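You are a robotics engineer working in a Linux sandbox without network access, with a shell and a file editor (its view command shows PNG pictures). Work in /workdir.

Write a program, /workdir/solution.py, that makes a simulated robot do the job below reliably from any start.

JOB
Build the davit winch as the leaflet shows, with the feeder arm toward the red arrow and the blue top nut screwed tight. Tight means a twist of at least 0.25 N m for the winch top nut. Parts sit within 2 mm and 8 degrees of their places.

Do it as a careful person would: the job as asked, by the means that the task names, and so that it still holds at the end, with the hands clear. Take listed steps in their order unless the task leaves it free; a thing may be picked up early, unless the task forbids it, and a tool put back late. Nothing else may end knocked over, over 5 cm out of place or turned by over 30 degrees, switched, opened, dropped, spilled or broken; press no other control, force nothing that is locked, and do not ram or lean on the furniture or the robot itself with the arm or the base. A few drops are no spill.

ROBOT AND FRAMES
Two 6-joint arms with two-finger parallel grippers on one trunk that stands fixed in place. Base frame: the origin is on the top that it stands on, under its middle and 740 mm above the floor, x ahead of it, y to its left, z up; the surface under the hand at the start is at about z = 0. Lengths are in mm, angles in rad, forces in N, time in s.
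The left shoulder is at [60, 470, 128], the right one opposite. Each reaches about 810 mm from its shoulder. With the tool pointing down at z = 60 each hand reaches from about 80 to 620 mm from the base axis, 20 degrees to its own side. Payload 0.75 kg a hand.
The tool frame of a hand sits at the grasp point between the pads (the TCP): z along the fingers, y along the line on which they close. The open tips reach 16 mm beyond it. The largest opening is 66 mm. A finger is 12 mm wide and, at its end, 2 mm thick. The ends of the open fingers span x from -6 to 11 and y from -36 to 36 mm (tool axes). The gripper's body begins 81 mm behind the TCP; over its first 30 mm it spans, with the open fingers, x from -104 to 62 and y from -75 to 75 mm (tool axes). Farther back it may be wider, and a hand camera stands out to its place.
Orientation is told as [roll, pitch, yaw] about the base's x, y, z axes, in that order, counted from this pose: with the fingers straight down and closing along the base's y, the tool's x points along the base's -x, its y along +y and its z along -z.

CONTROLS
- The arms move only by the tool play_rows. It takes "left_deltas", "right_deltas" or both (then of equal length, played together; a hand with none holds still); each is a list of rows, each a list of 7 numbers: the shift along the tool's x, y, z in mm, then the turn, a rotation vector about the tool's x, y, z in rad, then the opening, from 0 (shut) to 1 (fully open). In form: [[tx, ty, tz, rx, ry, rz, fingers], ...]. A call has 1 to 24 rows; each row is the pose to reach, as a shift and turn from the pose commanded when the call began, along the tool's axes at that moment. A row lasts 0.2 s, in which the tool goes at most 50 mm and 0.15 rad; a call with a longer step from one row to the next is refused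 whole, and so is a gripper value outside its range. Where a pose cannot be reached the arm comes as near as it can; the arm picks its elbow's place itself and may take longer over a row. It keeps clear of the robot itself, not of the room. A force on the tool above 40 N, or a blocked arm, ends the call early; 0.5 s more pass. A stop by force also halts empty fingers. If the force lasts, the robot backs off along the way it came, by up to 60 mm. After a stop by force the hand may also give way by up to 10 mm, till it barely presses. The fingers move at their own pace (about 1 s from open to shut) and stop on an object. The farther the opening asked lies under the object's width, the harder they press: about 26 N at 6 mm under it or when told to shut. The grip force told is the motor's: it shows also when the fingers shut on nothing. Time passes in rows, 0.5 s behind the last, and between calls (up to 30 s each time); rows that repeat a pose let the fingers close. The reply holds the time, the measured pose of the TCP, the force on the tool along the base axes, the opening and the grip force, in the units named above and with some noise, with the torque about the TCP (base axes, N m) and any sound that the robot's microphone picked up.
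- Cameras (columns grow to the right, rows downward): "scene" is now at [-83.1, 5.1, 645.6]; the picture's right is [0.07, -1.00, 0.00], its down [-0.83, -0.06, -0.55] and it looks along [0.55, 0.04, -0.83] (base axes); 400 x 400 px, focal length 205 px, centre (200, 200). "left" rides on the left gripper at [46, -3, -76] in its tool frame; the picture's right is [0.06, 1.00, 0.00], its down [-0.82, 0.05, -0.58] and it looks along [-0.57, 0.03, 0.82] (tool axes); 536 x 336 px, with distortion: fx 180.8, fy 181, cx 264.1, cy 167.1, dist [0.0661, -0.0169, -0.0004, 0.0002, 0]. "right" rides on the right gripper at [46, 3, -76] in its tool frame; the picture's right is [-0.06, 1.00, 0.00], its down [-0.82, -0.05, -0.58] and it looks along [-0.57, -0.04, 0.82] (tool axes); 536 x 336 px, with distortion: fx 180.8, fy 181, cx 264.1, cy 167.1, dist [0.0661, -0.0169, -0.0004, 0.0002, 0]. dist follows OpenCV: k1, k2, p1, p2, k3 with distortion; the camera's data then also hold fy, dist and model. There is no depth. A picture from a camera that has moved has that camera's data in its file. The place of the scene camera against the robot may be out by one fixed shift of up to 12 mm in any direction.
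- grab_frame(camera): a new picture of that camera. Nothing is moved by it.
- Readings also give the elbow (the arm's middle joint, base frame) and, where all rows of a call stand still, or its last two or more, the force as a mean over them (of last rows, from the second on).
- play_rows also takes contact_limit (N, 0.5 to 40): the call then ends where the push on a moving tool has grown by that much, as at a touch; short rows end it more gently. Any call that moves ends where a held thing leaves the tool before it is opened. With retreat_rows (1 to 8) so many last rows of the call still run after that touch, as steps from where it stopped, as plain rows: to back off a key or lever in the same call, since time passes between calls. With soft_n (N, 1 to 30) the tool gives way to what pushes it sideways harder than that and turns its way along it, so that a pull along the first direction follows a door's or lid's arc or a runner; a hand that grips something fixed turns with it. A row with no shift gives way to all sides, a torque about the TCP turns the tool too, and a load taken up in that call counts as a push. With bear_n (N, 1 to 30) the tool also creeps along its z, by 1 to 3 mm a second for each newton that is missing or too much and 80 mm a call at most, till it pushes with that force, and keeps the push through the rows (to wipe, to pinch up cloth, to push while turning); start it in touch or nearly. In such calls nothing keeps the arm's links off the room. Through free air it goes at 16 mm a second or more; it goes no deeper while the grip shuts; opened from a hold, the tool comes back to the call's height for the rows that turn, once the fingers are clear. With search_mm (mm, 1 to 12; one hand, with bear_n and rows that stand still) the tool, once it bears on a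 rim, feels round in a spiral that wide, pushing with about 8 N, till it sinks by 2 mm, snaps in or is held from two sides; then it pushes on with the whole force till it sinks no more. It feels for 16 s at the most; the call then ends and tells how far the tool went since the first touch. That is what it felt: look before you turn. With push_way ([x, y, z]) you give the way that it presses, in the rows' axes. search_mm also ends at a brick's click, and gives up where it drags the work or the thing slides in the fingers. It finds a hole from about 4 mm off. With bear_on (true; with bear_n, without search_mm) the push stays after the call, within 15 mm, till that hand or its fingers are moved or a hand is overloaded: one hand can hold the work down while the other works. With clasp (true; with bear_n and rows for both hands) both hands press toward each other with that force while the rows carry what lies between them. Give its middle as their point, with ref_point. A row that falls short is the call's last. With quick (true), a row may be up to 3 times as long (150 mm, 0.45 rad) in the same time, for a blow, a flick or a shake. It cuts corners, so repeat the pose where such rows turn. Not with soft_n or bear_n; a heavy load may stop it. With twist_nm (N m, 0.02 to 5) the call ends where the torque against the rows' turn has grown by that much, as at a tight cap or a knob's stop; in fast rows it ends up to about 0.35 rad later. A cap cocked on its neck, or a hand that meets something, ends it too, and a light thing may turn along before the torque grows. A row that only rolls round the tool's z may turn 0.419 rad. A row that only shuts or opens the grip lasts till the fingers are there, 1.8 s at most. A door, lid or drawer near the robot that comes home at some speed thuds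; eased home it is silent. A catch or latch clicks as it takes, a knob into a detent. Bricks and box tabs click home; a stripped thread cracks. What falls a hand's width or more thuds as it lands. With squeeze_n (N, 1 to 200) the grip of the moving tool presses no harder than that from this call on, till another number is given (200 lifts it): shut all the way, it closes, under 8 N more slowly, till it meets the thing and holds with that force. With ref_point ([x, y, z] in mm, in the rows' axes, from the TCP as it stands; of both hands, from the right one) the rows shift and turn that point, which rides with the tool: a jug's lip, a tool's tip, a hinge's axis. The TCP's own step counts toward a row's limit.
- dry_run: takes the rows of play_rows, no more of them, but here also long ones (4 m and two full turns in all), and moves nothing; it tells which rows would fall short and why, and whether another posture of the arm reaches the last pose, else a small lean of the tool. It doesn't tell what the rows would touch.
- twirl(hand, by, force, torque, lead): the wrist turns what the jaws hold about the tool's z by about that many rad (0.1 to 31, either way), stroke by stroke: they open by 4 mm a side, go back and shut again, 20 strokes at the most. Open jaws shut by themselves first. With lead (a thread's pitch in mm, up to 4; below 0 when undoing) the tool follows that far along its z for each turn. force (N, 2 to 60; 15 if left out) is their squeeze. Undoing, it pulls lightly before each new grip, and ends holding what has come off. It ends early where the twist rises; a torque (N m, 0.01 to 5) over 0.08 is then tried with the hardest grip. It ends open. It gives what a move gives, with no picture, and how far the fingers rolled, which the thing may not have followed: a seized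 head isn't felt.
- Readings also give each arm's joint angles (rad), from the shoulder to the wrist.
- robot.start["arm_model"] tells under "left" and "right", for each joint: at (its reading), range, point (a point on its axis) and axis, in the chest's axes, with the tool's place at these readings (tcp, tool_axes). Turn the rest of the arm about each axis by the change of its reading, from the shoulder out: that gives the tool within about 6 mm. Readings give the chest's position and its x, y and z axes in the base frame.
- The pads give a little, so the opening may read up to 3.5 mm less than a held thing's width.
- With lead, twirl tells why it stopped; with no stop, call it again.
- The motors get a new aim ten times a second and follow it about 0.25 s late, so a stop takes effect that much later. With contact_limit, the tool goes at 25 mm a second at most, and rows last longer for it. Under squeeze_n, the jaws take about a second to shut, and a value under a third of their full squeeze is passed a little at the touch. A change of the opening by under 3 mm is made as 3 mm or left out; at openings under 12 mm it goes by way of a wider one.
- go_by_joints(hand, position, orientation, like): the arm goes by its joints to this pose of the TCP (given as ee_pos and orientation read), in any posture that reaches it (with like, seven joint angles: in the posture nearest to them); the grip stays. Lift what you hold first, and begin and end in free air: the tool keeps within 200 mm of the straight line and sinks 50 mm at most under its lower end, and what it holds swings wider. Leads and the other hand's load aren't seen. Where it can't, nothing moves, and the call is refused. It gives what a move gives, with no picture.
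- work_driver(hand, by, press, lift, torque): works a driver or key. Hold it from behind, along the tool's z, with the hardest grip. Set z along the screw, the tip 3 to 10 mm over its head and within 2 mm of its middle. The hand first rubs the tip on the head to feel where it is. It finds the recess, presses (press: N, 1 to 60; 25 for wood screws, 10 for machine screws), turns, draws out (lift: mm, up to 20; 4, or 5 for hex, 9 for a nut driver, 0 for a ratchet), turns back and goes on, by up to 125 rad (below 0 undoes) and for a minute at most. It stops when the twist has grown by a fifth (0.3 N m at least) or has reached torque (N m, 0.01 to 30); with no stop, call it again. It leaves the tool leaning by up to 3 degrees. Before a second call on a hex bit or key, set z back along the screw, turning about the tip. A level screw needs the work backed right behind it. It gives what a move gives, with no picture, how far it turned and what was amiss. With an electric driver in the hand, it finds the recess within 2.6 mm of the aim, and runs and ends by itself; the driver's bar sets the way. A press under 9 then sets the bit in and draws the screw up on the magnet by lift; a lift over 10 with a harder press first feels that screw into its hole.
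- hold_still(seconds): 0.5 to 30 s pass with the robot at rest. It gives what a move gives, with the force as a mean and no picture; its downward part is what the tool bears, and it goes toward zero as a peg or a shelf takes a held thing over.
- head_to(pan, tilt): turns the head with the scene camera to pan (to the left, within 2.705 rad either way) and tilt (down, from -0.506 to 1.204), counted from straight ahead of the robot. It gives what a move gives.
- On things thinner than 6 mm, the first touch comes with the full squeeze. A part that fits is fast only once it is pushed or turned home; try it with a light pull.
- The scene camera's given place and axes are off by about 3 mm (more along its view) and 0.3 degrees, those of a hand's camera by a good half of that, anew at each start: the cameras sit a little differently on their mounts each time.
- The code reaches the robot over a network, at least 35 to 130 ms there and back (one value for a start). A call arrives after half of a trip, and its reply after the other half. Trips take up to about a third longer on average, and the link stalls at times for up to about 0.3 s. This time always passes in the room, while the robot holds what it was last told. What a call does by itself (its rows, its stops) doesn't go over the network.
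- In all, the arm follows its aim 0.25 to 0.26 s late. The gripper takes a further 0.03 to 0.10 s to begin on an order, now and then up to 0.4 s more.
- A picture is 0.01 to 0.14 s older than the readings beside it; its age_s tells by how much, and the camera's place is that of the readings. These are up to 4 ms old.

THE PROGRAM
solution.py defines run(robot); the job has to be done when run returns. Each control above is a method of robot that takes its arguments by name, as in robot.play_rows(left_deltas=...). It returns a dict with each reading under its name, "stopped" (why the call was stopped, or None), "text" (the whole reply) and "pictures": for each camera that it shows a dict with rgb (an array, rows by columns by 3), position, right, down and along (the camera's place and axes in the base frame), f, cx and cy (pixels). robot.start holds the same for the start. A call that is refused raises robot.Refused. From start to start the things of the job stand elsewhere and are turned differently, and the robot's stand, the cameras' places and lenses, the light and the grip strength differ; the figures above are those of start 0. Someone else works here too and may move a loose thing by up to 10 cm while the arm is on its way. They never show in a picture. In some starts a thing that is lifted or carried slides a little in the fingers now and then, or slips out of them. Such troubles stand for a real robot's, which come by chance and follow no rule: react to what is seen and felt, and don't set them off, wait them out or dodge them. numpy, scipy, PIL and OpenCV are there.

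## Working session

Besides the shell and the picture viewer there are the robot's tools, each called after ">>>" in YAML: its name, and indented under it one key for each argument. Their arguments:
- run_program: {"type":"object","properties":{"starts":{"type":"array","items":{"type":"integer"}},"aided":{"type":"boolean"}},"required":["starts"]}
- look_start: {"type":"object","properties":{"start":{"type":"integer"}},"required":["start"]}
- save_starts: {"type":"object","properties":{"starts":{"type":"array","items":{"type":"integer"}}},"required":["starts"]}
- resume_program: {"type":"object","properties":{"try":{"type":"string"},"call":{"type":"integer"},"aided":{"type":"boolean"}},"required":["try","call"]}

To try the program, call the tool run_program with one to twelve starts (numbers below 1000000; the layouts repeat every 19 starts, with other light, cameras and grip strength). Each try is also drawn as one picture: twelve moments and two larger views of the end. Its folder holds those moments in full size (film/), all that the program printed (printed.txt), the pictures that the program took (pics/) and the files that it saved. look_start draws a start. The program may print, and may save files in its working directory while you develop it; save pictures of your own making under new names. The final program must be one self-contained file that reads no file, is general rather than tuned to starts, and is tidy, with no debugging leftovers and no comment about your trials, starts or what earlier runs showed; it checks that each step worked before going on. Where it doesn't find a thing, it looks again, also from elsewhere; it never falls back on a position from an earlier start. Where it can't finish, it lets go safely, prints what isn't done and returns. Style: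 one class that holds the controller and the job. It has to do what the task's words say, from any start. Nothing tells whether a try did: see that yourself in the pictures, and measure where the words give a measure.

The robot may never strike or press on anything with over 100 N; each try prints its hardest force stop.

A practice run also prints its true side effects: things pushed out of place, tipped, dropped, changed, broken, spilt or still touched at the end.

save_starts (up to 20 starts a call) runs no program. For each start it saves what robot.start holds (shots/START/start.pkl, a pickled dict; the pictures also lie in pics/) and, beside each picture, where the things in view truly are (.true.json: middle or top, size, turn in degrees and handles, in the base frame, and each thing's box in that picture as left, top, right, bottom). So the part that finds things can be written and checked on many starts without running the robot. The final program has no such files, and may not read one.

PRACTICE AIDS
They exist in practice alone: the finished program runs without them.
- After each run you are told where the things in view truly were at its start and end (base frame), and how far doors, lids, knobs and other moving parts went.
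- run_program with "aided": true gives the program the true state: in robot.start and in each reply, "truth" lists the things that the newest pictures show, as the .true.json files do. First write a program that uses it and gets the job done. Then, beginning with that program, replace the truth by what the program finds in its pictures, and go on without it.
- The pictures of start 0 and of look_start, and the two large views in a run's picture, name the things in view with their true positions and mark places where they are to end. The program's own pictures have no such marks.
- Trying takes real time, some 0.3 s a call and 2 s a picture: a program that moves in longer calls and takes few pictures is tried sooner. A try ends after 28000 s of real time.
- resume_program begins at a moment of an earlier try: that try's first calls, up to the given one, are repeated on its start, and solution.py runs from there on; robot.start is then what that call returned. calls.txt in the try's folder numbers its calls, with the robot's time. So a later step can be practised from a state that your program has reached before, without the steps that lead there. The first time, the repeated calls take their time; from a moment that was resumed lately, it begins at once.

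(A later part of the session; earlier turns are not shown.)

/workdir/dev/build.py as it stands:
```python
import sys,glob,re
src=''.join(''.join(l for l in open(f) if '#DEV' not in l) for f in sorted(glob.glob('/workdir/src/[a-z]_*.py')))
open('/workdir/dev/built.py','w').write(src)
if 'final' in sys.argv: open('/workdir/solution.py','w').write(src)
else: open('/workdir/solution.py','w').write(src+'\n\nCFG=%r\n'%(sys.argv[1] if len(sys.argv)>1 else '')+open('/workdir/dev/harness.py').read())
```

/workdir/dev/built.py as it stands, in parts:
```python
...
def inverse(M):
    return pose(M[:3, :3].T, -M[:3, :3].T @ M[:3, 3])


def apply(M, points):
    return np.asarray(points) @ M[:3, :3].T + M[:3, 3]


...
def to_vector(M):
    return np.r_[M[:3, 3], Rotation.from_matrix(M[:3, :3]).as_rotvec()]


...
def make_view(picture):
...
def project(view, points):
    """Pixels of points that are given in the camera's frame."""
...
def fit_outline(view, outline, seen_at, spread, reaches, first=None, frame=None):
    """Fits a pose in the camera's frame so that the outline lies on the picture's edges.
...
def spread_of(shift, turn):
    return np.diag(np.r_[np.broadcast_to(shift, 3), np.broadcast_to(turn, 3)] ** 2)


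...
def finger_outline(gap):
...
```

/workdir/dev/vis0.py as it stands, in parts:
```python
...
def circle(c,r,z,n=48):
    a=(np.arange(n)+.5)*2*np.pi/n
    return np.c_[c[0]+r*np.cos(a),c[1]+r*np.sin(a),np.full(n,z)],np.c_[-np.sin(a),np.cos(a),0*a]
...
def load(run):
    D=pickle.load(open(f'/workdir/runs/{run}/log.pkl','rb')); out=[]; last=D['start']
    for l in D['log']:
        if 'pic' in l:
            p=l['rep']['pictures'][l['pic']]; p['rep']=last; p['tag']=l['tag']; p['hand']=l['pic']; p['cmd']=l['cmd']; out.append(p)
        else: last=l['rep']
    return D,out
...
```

View /workdir/runs/038_start127/film.png

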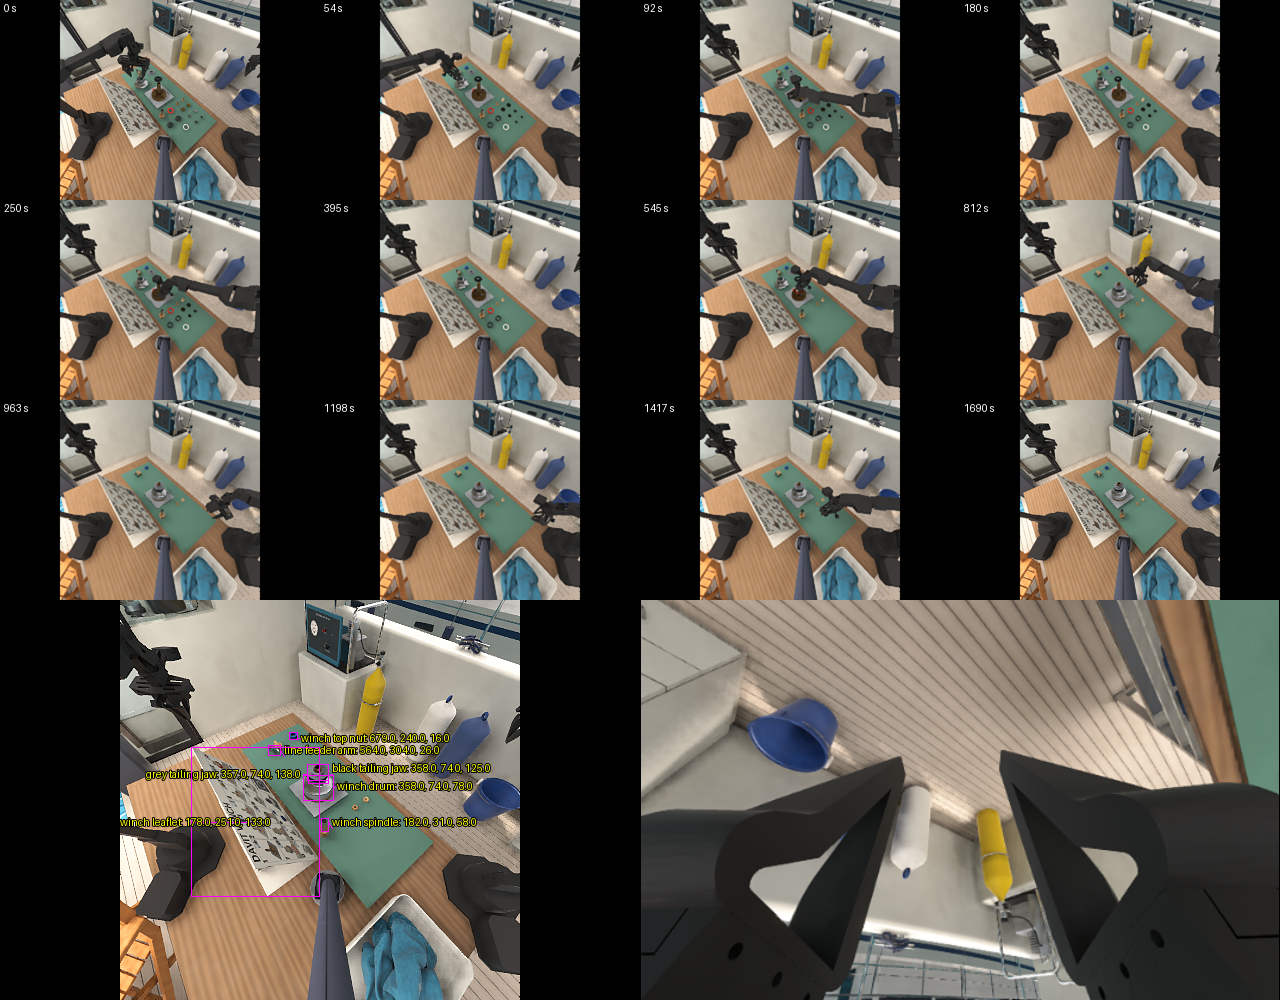

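```bash
cd /workdir; cat > dev/z20.py <<'EOF'
import sys,glob,cv2,numpy as np,re,os
run=sys.argv[1]; a,b=int(sys.argv[2]),int(sys.argv[3]); st=int(sys.argv[4]) if len(sys.argv)>4 else 1
fs=sorted(glob.glob('/workdir/runs/%s/pics/*.png'%run),key=lambda f:int(os.path.basename(f).split('_')[0]))
fs=[f for f in fs if a<=int(os.path.basename(f).split('_')[0])<=b and 'scene' not in f][::st][:20]
ims=[]
for f in fs:
    im=cv2.imread(f)[::-1,::-1]; im=(255*(im/255.)**.75).astype(np.uint8); im=cv2.resize(im,None,fx=.75,fy=.75,interpolation=cv2.INTER_AREA).copy()
    cv2.putText(im,os.path.basename(f)[:-4],(3,14),0,.5,(0,255,255),2); ims.append(im)
while len(ims)%4: ims.append(0*ims[0])
cv2.imwrite('/tmp/m1.png',np.vstack([np.hstack(ims[i:i+4]) for i in range(0,len(ims),4)]))
print(len(fs))
EOF
awk '$2>715 && $2<830' runs/038_start127/calls.txt | awk '{printf "%s:%s:%s ", $1,$2,substr($4,1,4)}'; ls runs/038_start127/pics | grep png | sort -n | sed -n '285,345p' | tr '\n' ' '; cat runs/038_start127/pics/$(ls runs/038_start127/pics | grep json | sort -n | sed -n 300p)
```

```text
610:720.6:play 611:720.6:grab 612:731.7:play 613:731.7:grab 614:742.8:play 615:742.9:grab 616:754.2:play 617:754.2:grab 618:758.0:play 619:758.0:grab 620:769.1:play 621:772.7:play 622:772.8:grab 623:782.2:play 624:782.2:grab 625:785.4:play 626:785.4:grab 627:791.5:play 628:791.5:grab 629:793.4:grab 630:793.9:grab 631:796.7:play 632:796.7:grab 633:807.1:play 634:807.2:grab 635:811.9:play 636:811.9:grab 637:825.9:play 638:829.0:play 639:829.0:grab 681_right.png 684_right.png 687_left.png 689_left.png 691_left.png 694_left.png 696_left.png 698_left.png 700_left.png 702_left.png 704_left.png 707_left.png 709_left.png 711_left.png 713_left.png 715_left.png 719_right.png 721_right.png 723_right.png 725_right.png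 727_right.png 730_left.png 732_left.png 733_left.png 735_right.png 737_left.png 739_left.png 741_left.png 743_left.png 745_left.png 747_left.png 749_left.png 753_right.png 755_right.png 757_right.png 759_right.png 761_right.png 764_left.png 767_left.png 769_left.png 771_left.png 773_left.png 775_left.png 777_left.png 780_right.png 783_right.png 785_right.png 788_left.png 790_left.png 791_left.png 792_right.png 794_left.png 796_left.png 798_left.png 800_left.png 803_left.png 805_left.png 807_left.png 809_left.png 812_right.png 814_right.png {"position": [218.7, -10.8, 172.3], "right": [0.683, 0.7282, -0.0579], "down": [0.5324, -0.4419, 0.722], "along": [0.5001, -0.5239, -0.6894], "f": 180.8, "cx": 264.1, "cy": 167.1, "fy": 181.0, "dist": [0.0661, -0.0169, -0.0004, 0.0002, 0], "model": "radial", "age_s": 0.026}
```

```bash
cd /workdir; awk '$2>640 && $2<730' runs/038_start127/calls.txt | awk '{printf "%s:%s:%s ", $1,$2,substr($4,1,4)}'; python3 dev/z20.py 038_start127 575 625
```

```text
561:640.6:play 562:640.7:grab 563:642.1:play 564:642.1:grab 565:643.3:play 566:643.4:grab 567:644.6:play 568:644.6:grab 569:646.0:play 570:646.1:grab 571:647.5:play 572:647.5:grab 573:648.9:play 574:649.0:grab 575:650.3:play 576:650.4:grab 577:651.8:play 578:651.8:grab 579:652.6:play 580:653.8:play 581:655.3:play 582:655.4:grab 583:659.3:play 584:659.3:grab 585:661.0:play 586:661.1:grab 587:662.5:play 588:662.5:grab 589:663.7:play 590:663.7:grab 591:665.5:play 592:668.0:play 593:668.7:go_b 594:669.9:play 595:671.6:play 596:671.7:grab 597:672.2:grab 598:675.1:play 599:675.1:grab 600:680.3:play 601:680.3:grab 602:688.9:play 603:688.9:grab 604:694.7:play 605:694.7:grab 606:706.1:play 607:706.2:grab 608:710.3:play 609:710.3:grab 610:720.6:play 611:720.6:grab 20
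```

View /tmp/m1.png

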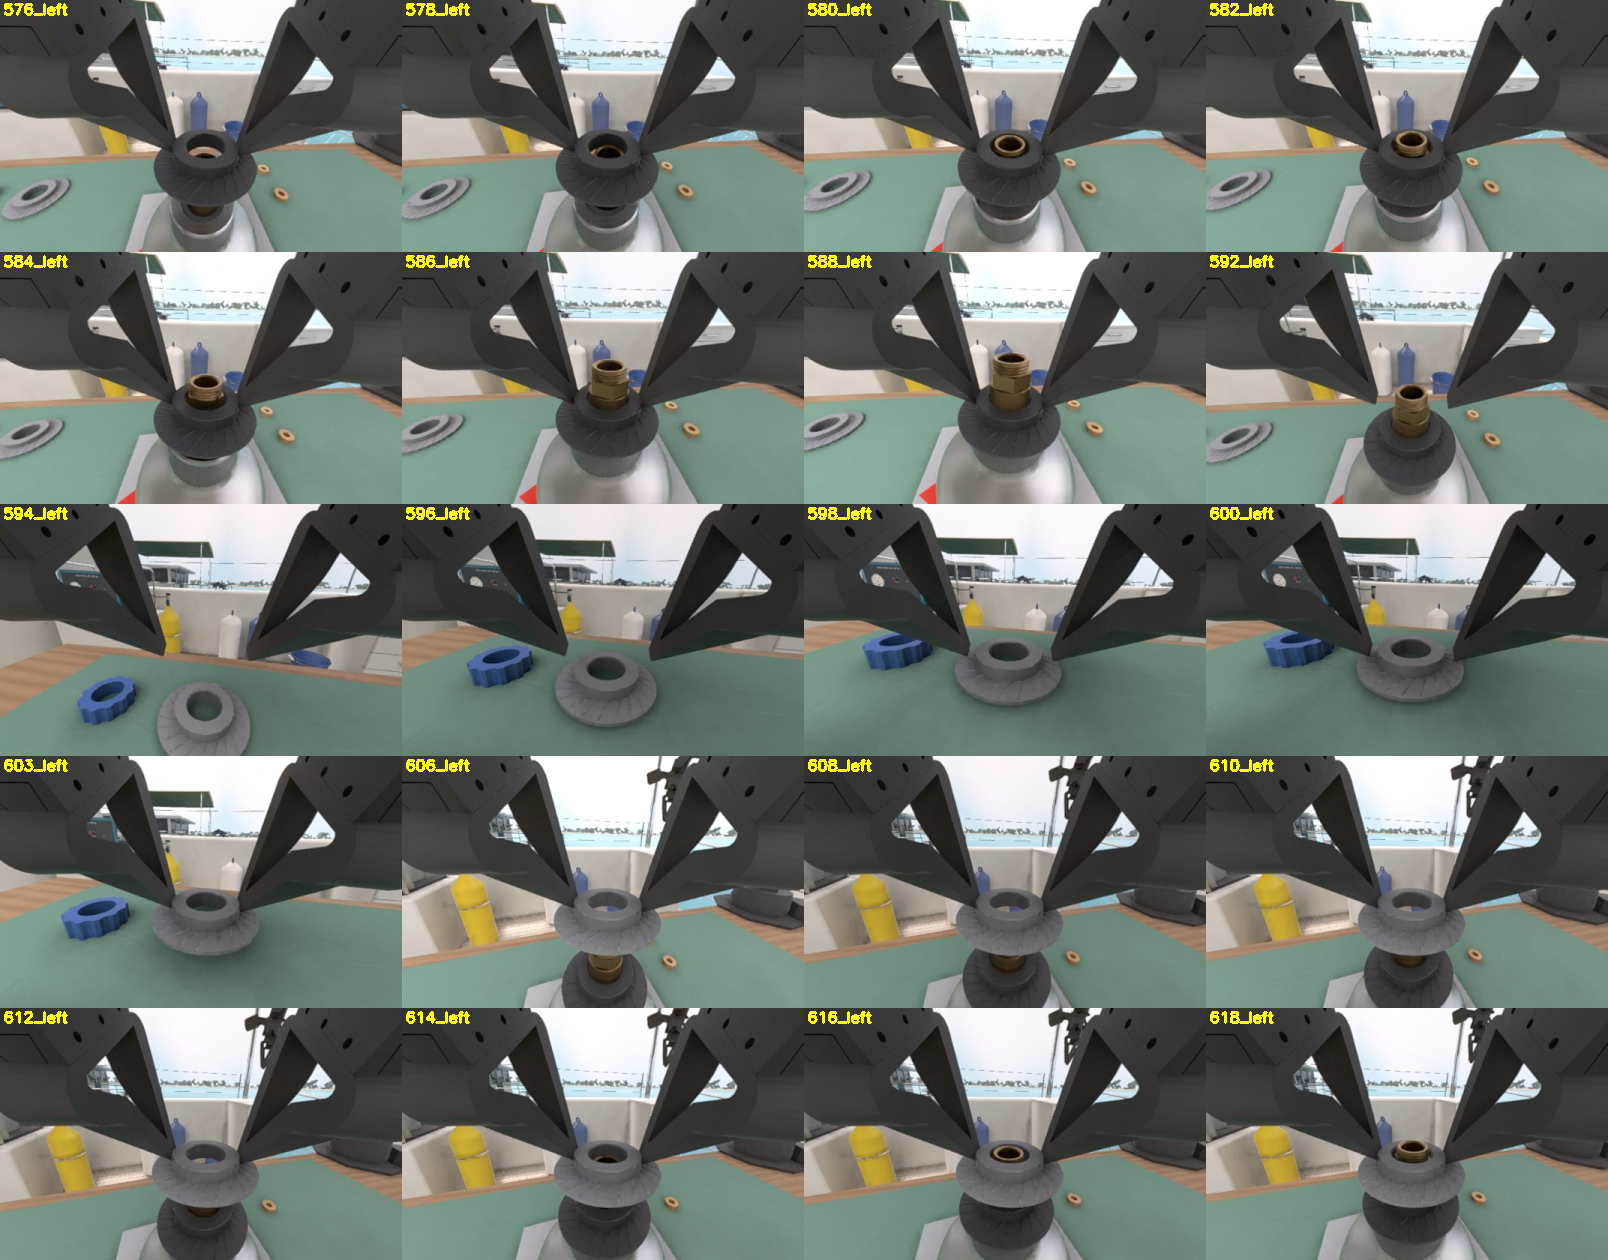

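```bash
cd /workdir; python3 dev/z20.py 038_start127 628 675
```

```text
20
```

View /tmp/m1.png

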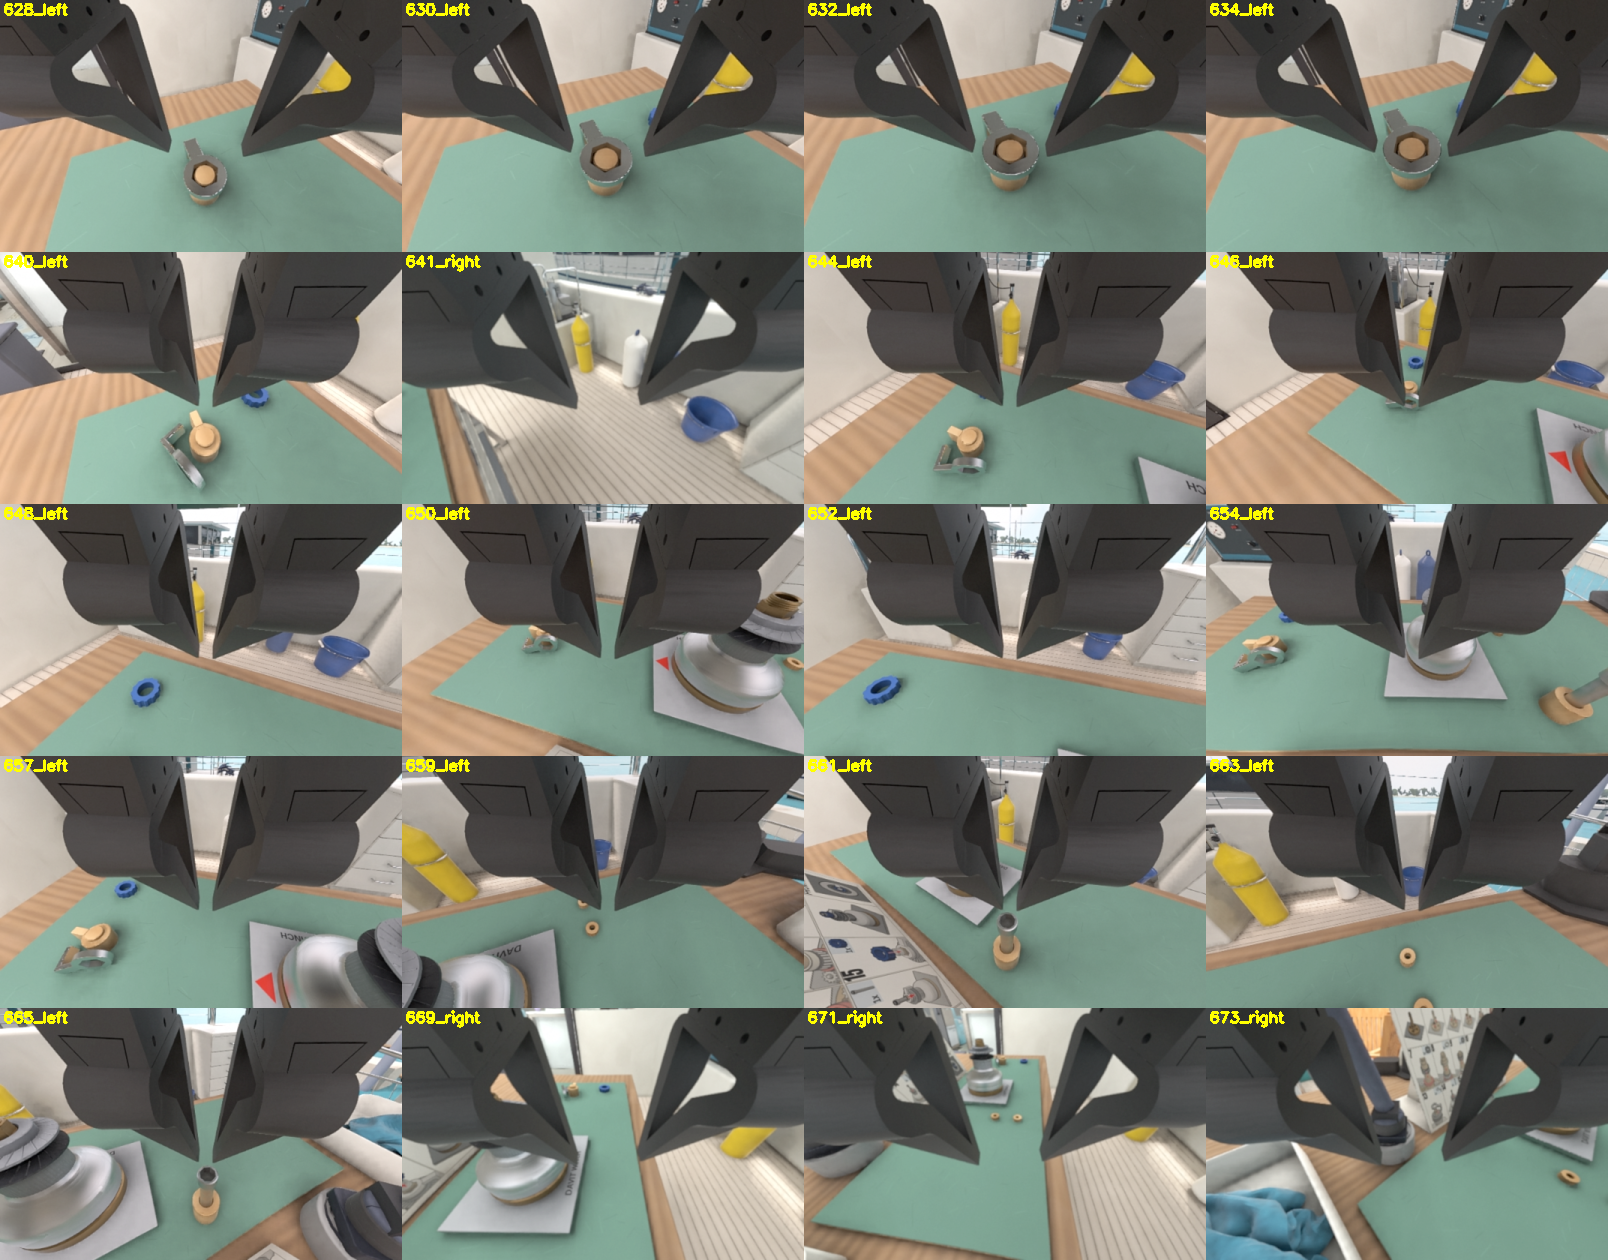

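```bash
cd /workdir; python3 dev/z20.py 038_start123 34 100 ; cp /tmp/m1.png /tmp/m2.png; python3 dev/z20.py 038_start123 100 160
```

```text
20
20
```

View /tmp/m2.png

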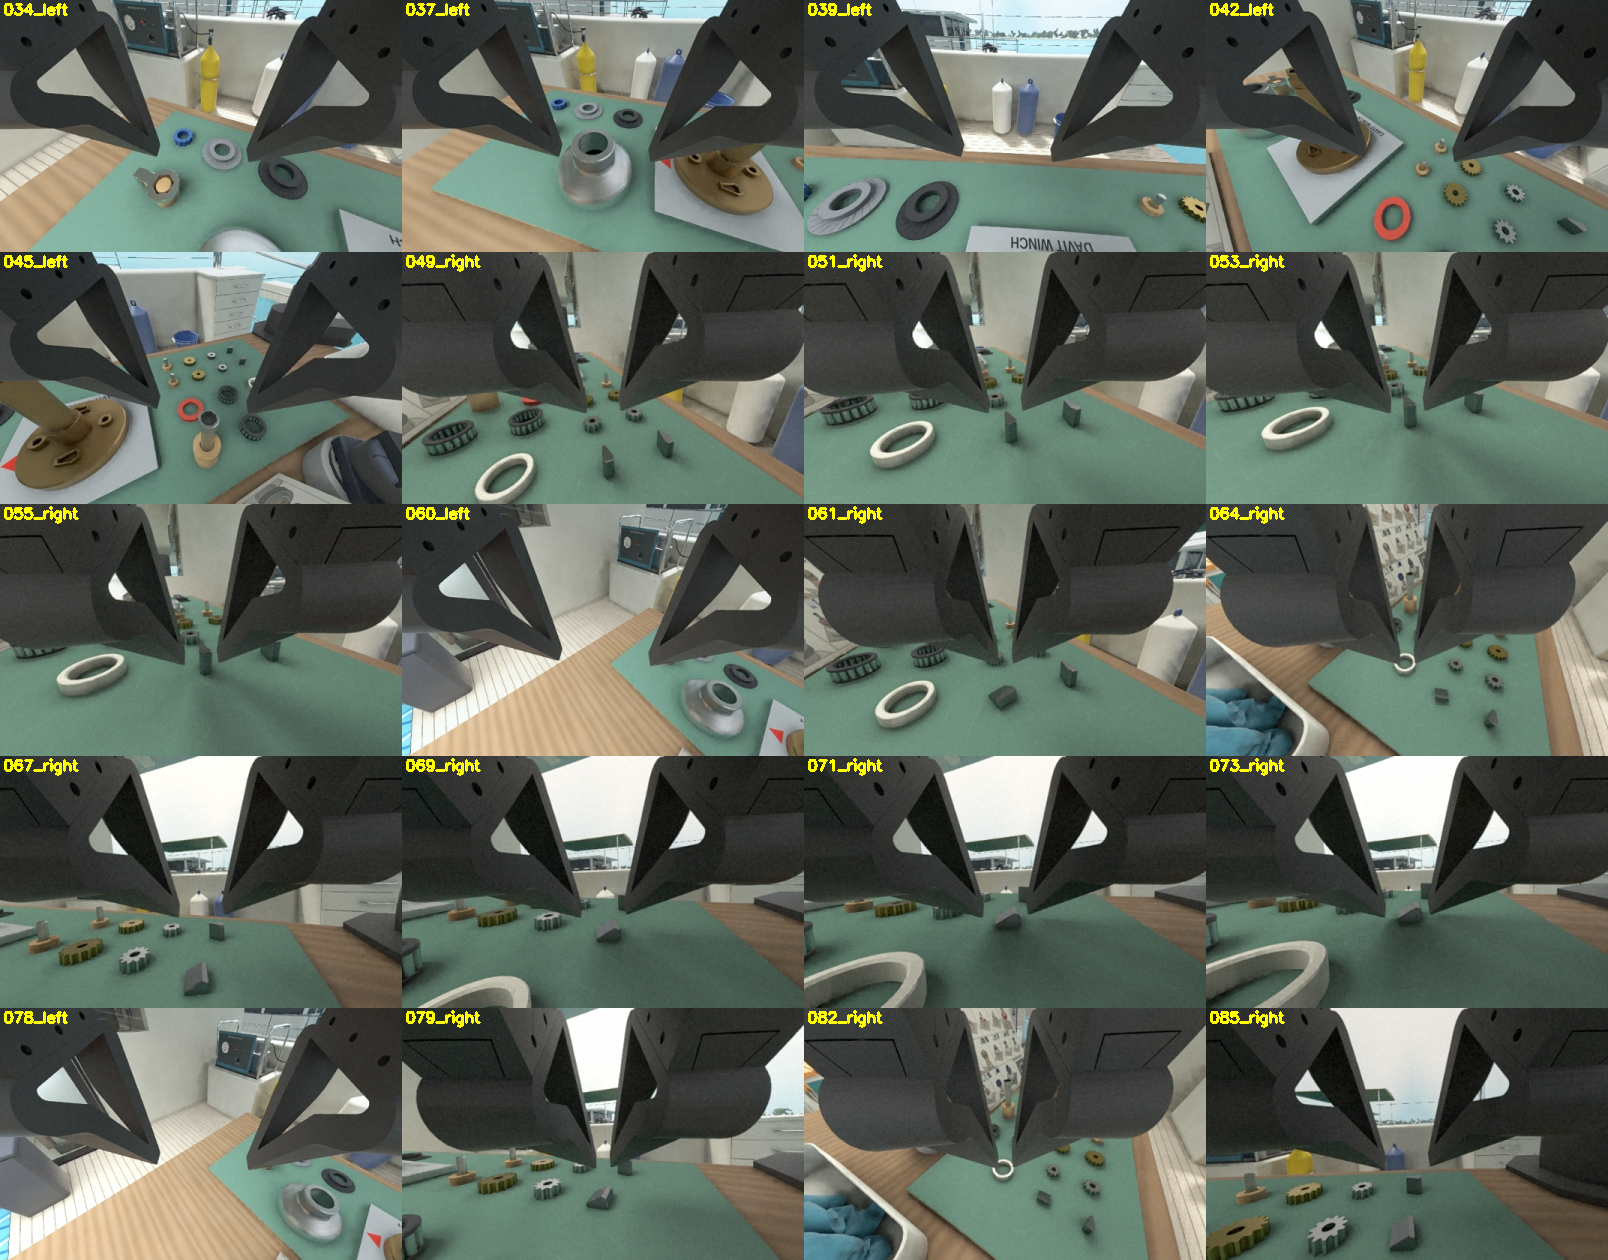

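View /tmp/m1.png

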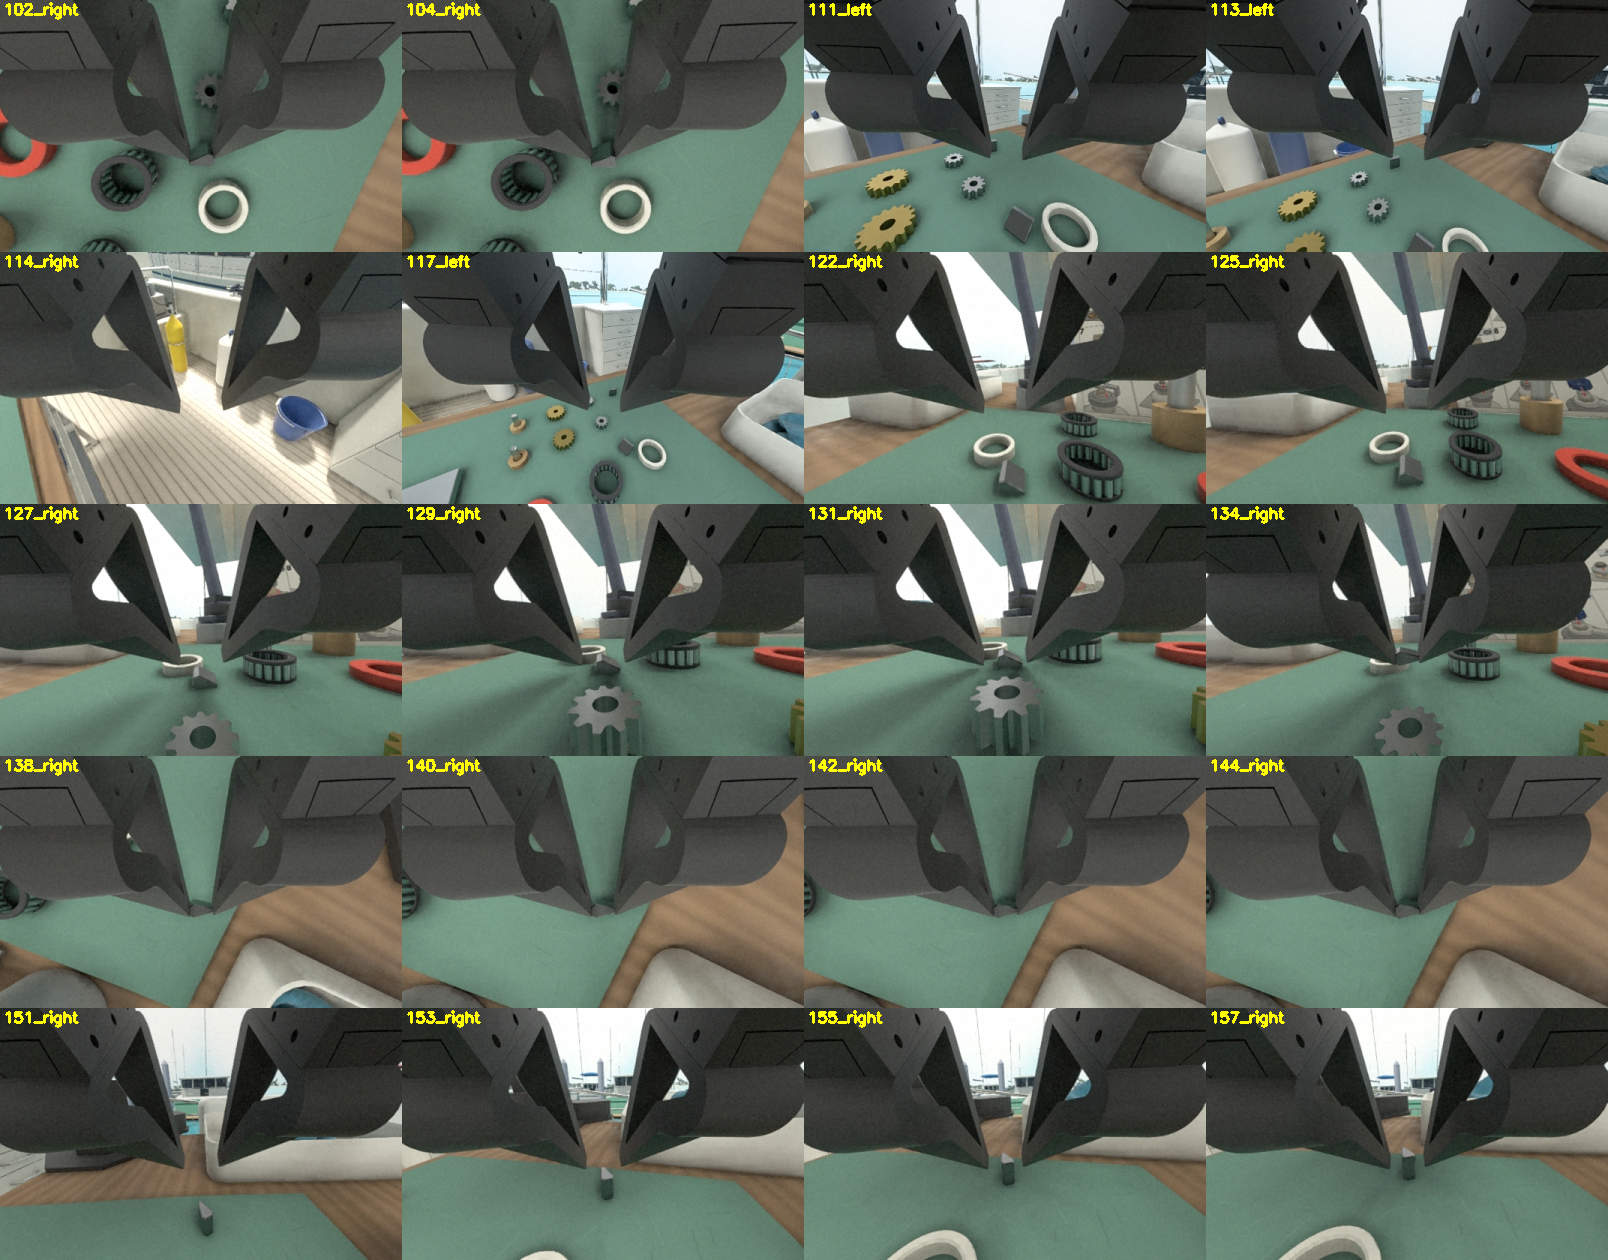

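```bash
cd /workdir; python3 dev/z20.py 038_start123 158 240
```

```text
20
```

View /tmp/m1.png

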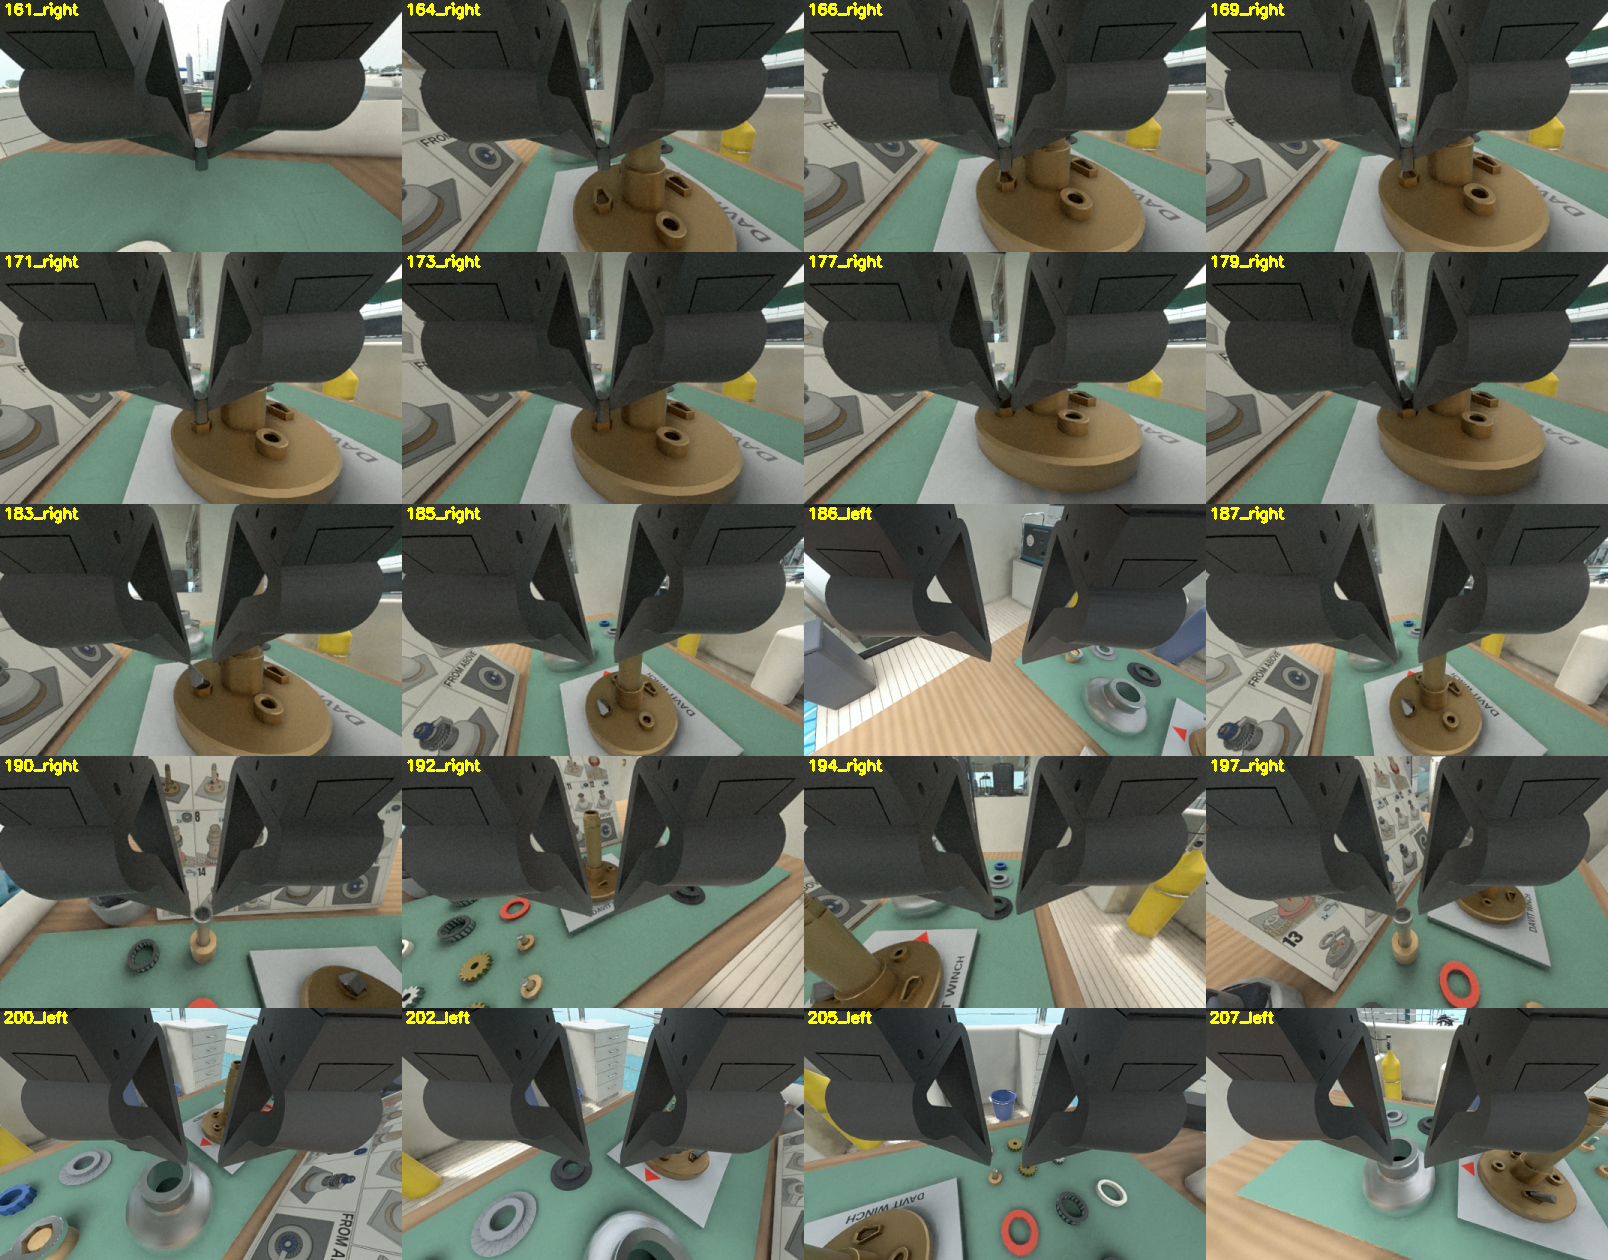

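```bash
cd /workdir/dev; cat off.py | head -40; cat > z21.py <<'EOF'
from off import *
import json,glob
def pic(f):
    d=json.load(open(f[:-4]+'.json')); d['rgb']=cv2.imread(f)[:,:,::-1].copy(); return d
ims=[]
for run in sorted(glob.glob('/workdir/runs/038_*'))+sorted(glob.glob('/workdir/runs/030_*')):
    for name,g in (('left',(46,-3,-76)),('right',(46,3,-76))):
        f=run+'/pics/000_%s.png'%name
        if not os.path.exists(f): continue
        p=pic(f); v=make_view(p)
        given=GIVEN[name] if 'GIVEN' in globals() else None
        if given is None:
            s=pickle.load(open('/workdir/runs/030_start104/st/00.pkl','rb'))[1]; given=[a for a in s['arms'] if a.name==name][0].given
        fit=fit_outline(v,lambda eye:finger_outline(66),inverse(given),spread_of((1.3,1.3,2),0.002),(12,7,4,2,2),frame=np.eye(4))
        m=inverse(fit.pose); print(run[-12:],name,'%.2f/%d'%(fit.support,fit.count),(m-given)[:3,3].round(1),np.sqrt(np.diag(fit.spread))[:3].round(2),'mean',v.rgb[250:].mean().round(), 'f',p['f'],p['cx'],p['cy'])
EOF
python3 z21.py
```

```text
import sys,glob,pickle,time; sys.path[:0]=['/workdir/dev','/workdir/src']
from built import *
import vis0
np.set_printoptions(precision=2,suppress=True,linewidth=200)
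FALLEN={k:f for k,f in STRAYS if f.standing}
def upgrade(w):
    for a in w.arms:
        if len(a.errors)<26: a.errors=np.r_[a.errors,0,0,0]; a.doubt=np.pad(a.doubt,(0,3)); a.doubt[20:]=0; a.doubt[:,20:]=0
    for p in w.loose+w.fitted: p.form=(FALLEN if getattr(p.form,'standing',None) else ASKEW if getattr(p.form,'askew',0) else BARE if SHAPES[p.kind].holder and not p.form.holder else SHAPES)[p.kind]
    w.letdowns=[]; w.failed_holds=[]
BARE={k:f for k,f in STRAYS if not f.askew and not f.standing}
ASKEW={k:f for k,f in STRAYS if f.askew}
IDX=[0,1,3,4,5,6]
def toolpose(rep,h): return pose(Rotation.from_euler('xyz',rep[h+'_orientation']).as_matrix()@POINTING_DOWN,rep[h+'_ee_pos'])
def mkarm(S,h):
    a=arm_dimensions(S['arm_model'][h],np.array([0,0,128.])); a.name=h
    a.given=inverse(toolpose(S,h))@camera_pose(S['pictures'][h])
    r=fit_outline(make_view(S['pictures'][h]),lambda eye:finger_outline(66),inverse(a.given),spread_of([1.3,1.3,2],.002),(12,7,4,2,2),frame=np.eye(4))
    a.mount=inverse(r.pose); a.errors=np.zeros(26); a.doubt=np.diag(ERROR_SPREAD**2); a.q=None
    return a
def mkview(a,p):
    v=make_view(p); v.read=v.camera@inverse(a.given); v.joints=joints_for(a,v.read)
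    if v.joints is None: v.joints=np.array(p['rep'][a.name+'_joint angles'])[IDX]*([-1,1,1,-1,1,-1] if a.name=='left' else 1)
    mask_fingers(v,a.mount,p['rep'][a.name+'_finger_gap']); aim(a,v); return v
def aim(a,v): v.camera=true_pose(a,v.joints,v.read)[0]@a.mount
PED=upright([357.3,74.3,0],math.pi/4)
def overlay(v,items,sc=2):
    im=None
    for M,out in items:
        e=out(inverse(M)[:3,3]); P=apply(M,e[:,:3]); uv=project(v,P); ok=(P[:,2]>15)&in_sight(v,uv)
        im=vis0.draw({'rgb':v.rgb},uv[ok],sc,img=im)
    return im
def loadv(run,n):
    d,name,v=pickle.load(open(f'/workdir/runs/{run}/vw/{int(n):04d}.pkl','rb')); w=Winch.__new__(Winch); w.__dict__.update(d)
    upgrade(w)
    a=[a for a in w.arms if a.name==name][0]; v=Record(**v); v.soft=cv2.GaussianBlur(v.rgb.astype(np.float32),(0,0),.6); v.blind=np.zeros(v.rgb.shape[:2],np.uint8); mask_fingers(v,a.mount,a.gap)
    return w,a,v
def zoom(v,items,c=(264,122),h=40,S=400,blind=True):
    sc=S/(2*h); im=cv2.warpAffine(v.rgb,np.array([[sc,0,(h-c[0])*sc],[0,sc,(h-c[1])*sc]]),(S,S),flags=cv2.INTER_CUBIC); im=(255*(im/255.)**.65).astype(np.uint8)
    for i,(M,out) in enumerate(items):Traceback (most recent call last):
  File "/workdir/dev/z21.py", line 9, in <module>
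    if not os.path.exists(f): continue
           ^^
NameError: name 'os' is not defined. Did you forget to import 'os'?
```

```bash
cd /workdir/dev; sed -i 's/import json,glob/import json,glob,os/' z21.py; python3 z21.py 2>&1 | tail -40
```

```text
038_start114 left 0.93/63 [-1.5  1.9 -1.3] [0.2  0.18 0.2 ] mean 72.0 f 180.8 264.1 167.1
038_start114 right 0.99/67 [-0.6  0.9  0.4] [0.2  0.18 0.19] mean 69.0 f 180.8 264.1 167.1
038_start115 left 0.97/66 [ 2.6 -0.8 -6.3] [0.2  0.19 0.25] mean 67.0 f 180.8 264.1 167.1
038_start115 right 0.99/67 [-3.1  0.3  1.1] [0.2  0.18 0.19] mean 67.0 f 180.8 264.1 167.1
038_start116 left 1.00/68 [-0.9  1.8  1.1] [0.2  0.18 0.19] mean 98.0 f 180.8 264.1 167.1
038_start116 right 0.99/67 [-0.5  2.3 -0.1] [0.2  0.19 0.2 ] mean 97.0 f 180.8 264.1 167.1
038_start117 left 1.00/68 [ 1.2 -0.3 -1.5] [0.2  0.18 0.2 ] mean 53.0 f 180.8 264.1 167.1
038_start117 right 0.99/67 [-1.2  0.6 -0.3] [0.2  0.19 0.2 ] mean 52.0 f 180.8 264.1 167.1
038_start120 left 0.99/67 [-1.   0.8 -2.6] [0.2  0.18 0.21] mean 67.0 f 180.8 264.1 167.1
038_start120 right 0.99/67 [ 0.7  1.  -1.3] [0.2  0.19 0.2 ] mean 76.0 f 180.8 264.1 167.1
038_start121 left 0.99/67 [ 0.5 -0.  -1.7] [0.2  0.18 0.19] mean 49.0 f 180.8 264.1 167.1
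038_start121 right 0.97/66 [-0.4  0.3 -0.8] [0.2  0.19 0.2 ] mean 50.0 f 180.8 264.1 167.1
038_start122 left 0.96/65 [ 0.2 -0.1  0.7] [0.2  0.18 0.2 ] mean 93.0 f 180.8 264.1 167.1
038_start122 right 1.00/68 [-3.2 -0.9  4. ] [0.2  0.18 0.19] mean 109.0 f 180.8 264.1 167.1
038_start123 left 1.00/68 [-0.7  0.  -3.4] [0.2  0.19 0.22] mean 64.0 f 180.8 264.1 167.1
038_start123 right 0.90/61 [-3.4 -1.7  1.6] [0.2  0.19 0.22] mean 78.0 f 180.8 264.1 167.1
038_start127 left 1.00/68 [ 2.2  2.2 -1.3] [0.2  0.18 0.2 ] mean 91.0 f 180.8 264.1 167.1
038_start127 right 1.00/68 [ 0.7  2.1 -0.6] [0.2  0.19 0.21] mean 90.0 f 180.8 264.1 167.1
```

```bash
cd /workdir/dev; cat > z22.py <<'EOF'
from off import *
import json,glob,os
def pic(f):
    d=json.load(open(f[:-4]+'.json')); d['rgb']=cv2.imread(f)[:,:,::-1].copy(); return d
s=pickle.load(open('/workdir/runs/030_start104/st/00.pkl','rb'))[1]; G={a.name:a.given for a in s['arms']}
run='/workdir/runs/038_start123'; ims=[]
for n in ('000_right','018_right','020_right','023_right','025_right','027_right','030_right'):
    v=make_view(pic(run+'/pics/%s.png'%n)); given=G['right']
    fit=fit_outline(v,lambda eye:finger_outline(66),inverse(given),spread_of((1.3,1.3,2),0.002),(12,7,4,2,2),frame=np.eye(4))
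    m=inverse(fit.pose); print(n,'%.2f/%d'%(fit.support,fit.count),(m-given)[:3,3].round(1),np.degrees(to_vector(m@inverse(given))[3:]).round(2))
    if n in('000_right','020_right'):
        im=cv2.resize(v.rgb,None,fx=4,fy=4,interpolation=cv2.INTER_CUBIC); im=(255*(im/255.)**.6).astype(np.uint8)
        for u in project(v,apply(fit.pose,finger_outline(66)[:,:3])): cv2.circle(im,tuple(np.round(u*4+1.5).astype(int).tolist()),2,(255,0,0),-1)
        ims.append(im[400:900,400:1750])
cv2.imwrite('/tmp/m1.png',np.vstack(ims)[:,:,::-1])
EOF
python3 z22.py
```

```text
000_right 0.90/61 [-3.4 -1.7  1.6] [-0.04 -0.04  0.11]
018_right 0.87/59 [-3.4 -1.7  1.5] [-0.03 -0.04  0.09]
020_right 0.99/67 [-3.4 -1.7  1.6] [-0.02 -0.03  0.11]
023_right 0.97/66 [-3.4 -1.7  1.6] [-0.02 -0.04  0.11]
025_right 0.99/67 [-3.4 -1.7  1.6] [-0.02 -0.04  0.12]
027_right 0.96/65 [-3.4 -1.7  1.5] [-0.03 -0.04  0.13]
030_right 0.96/65 [-3.4 -1.7  1.6] [-0.02 -0.03  0.1 ]
```

View /tmp/m1.png

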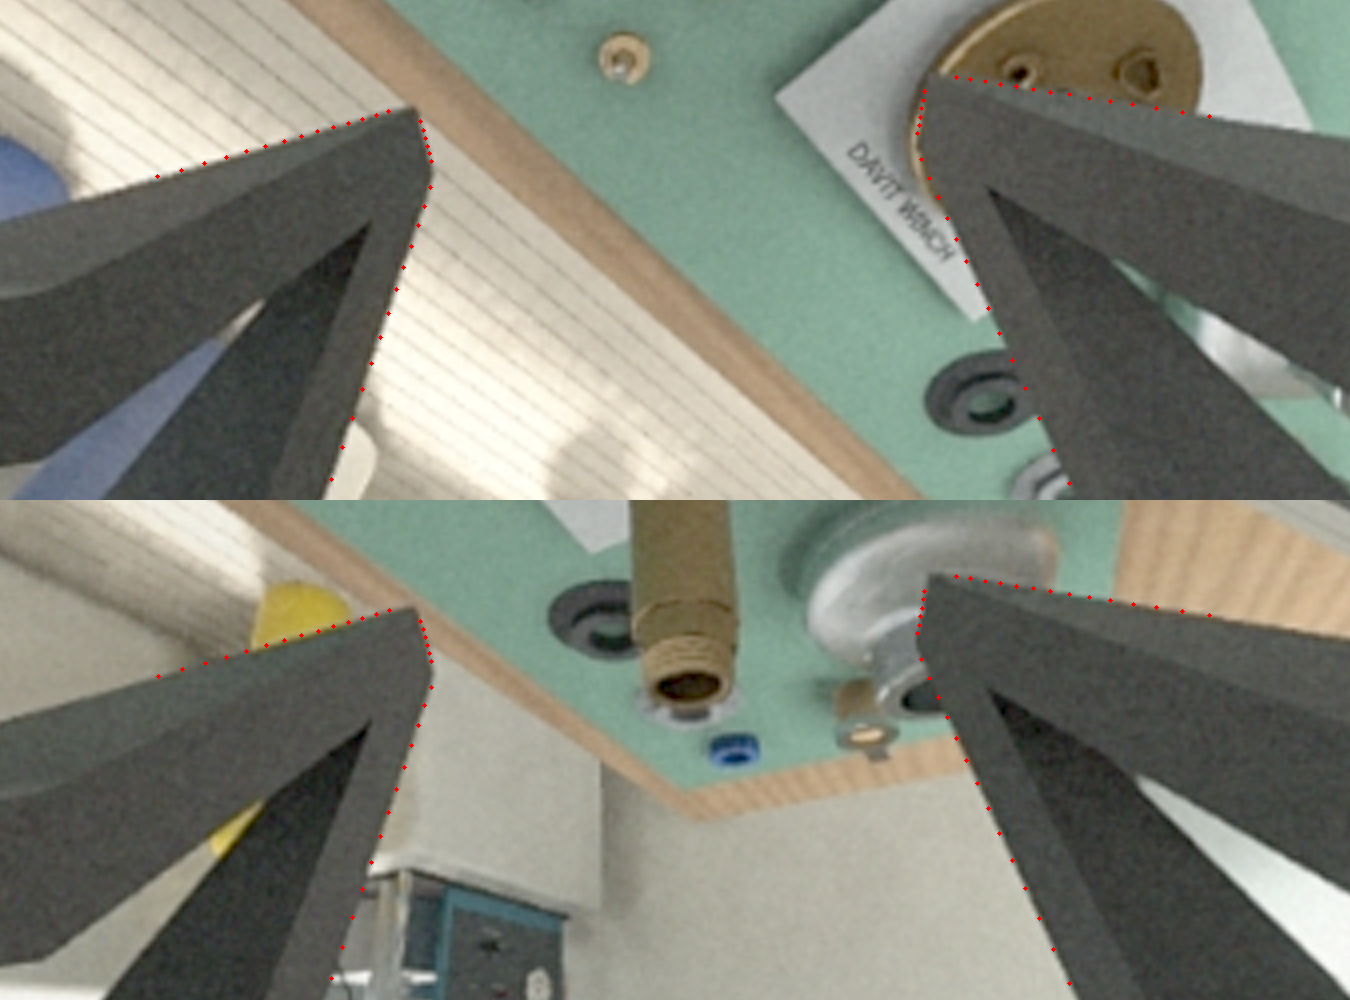

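```bash
cd /workdir; cp solution.py dev/final_038.py; python3 dev/build.py "draw=0,upto=2,calls=200"
```

```text
(no output)
```

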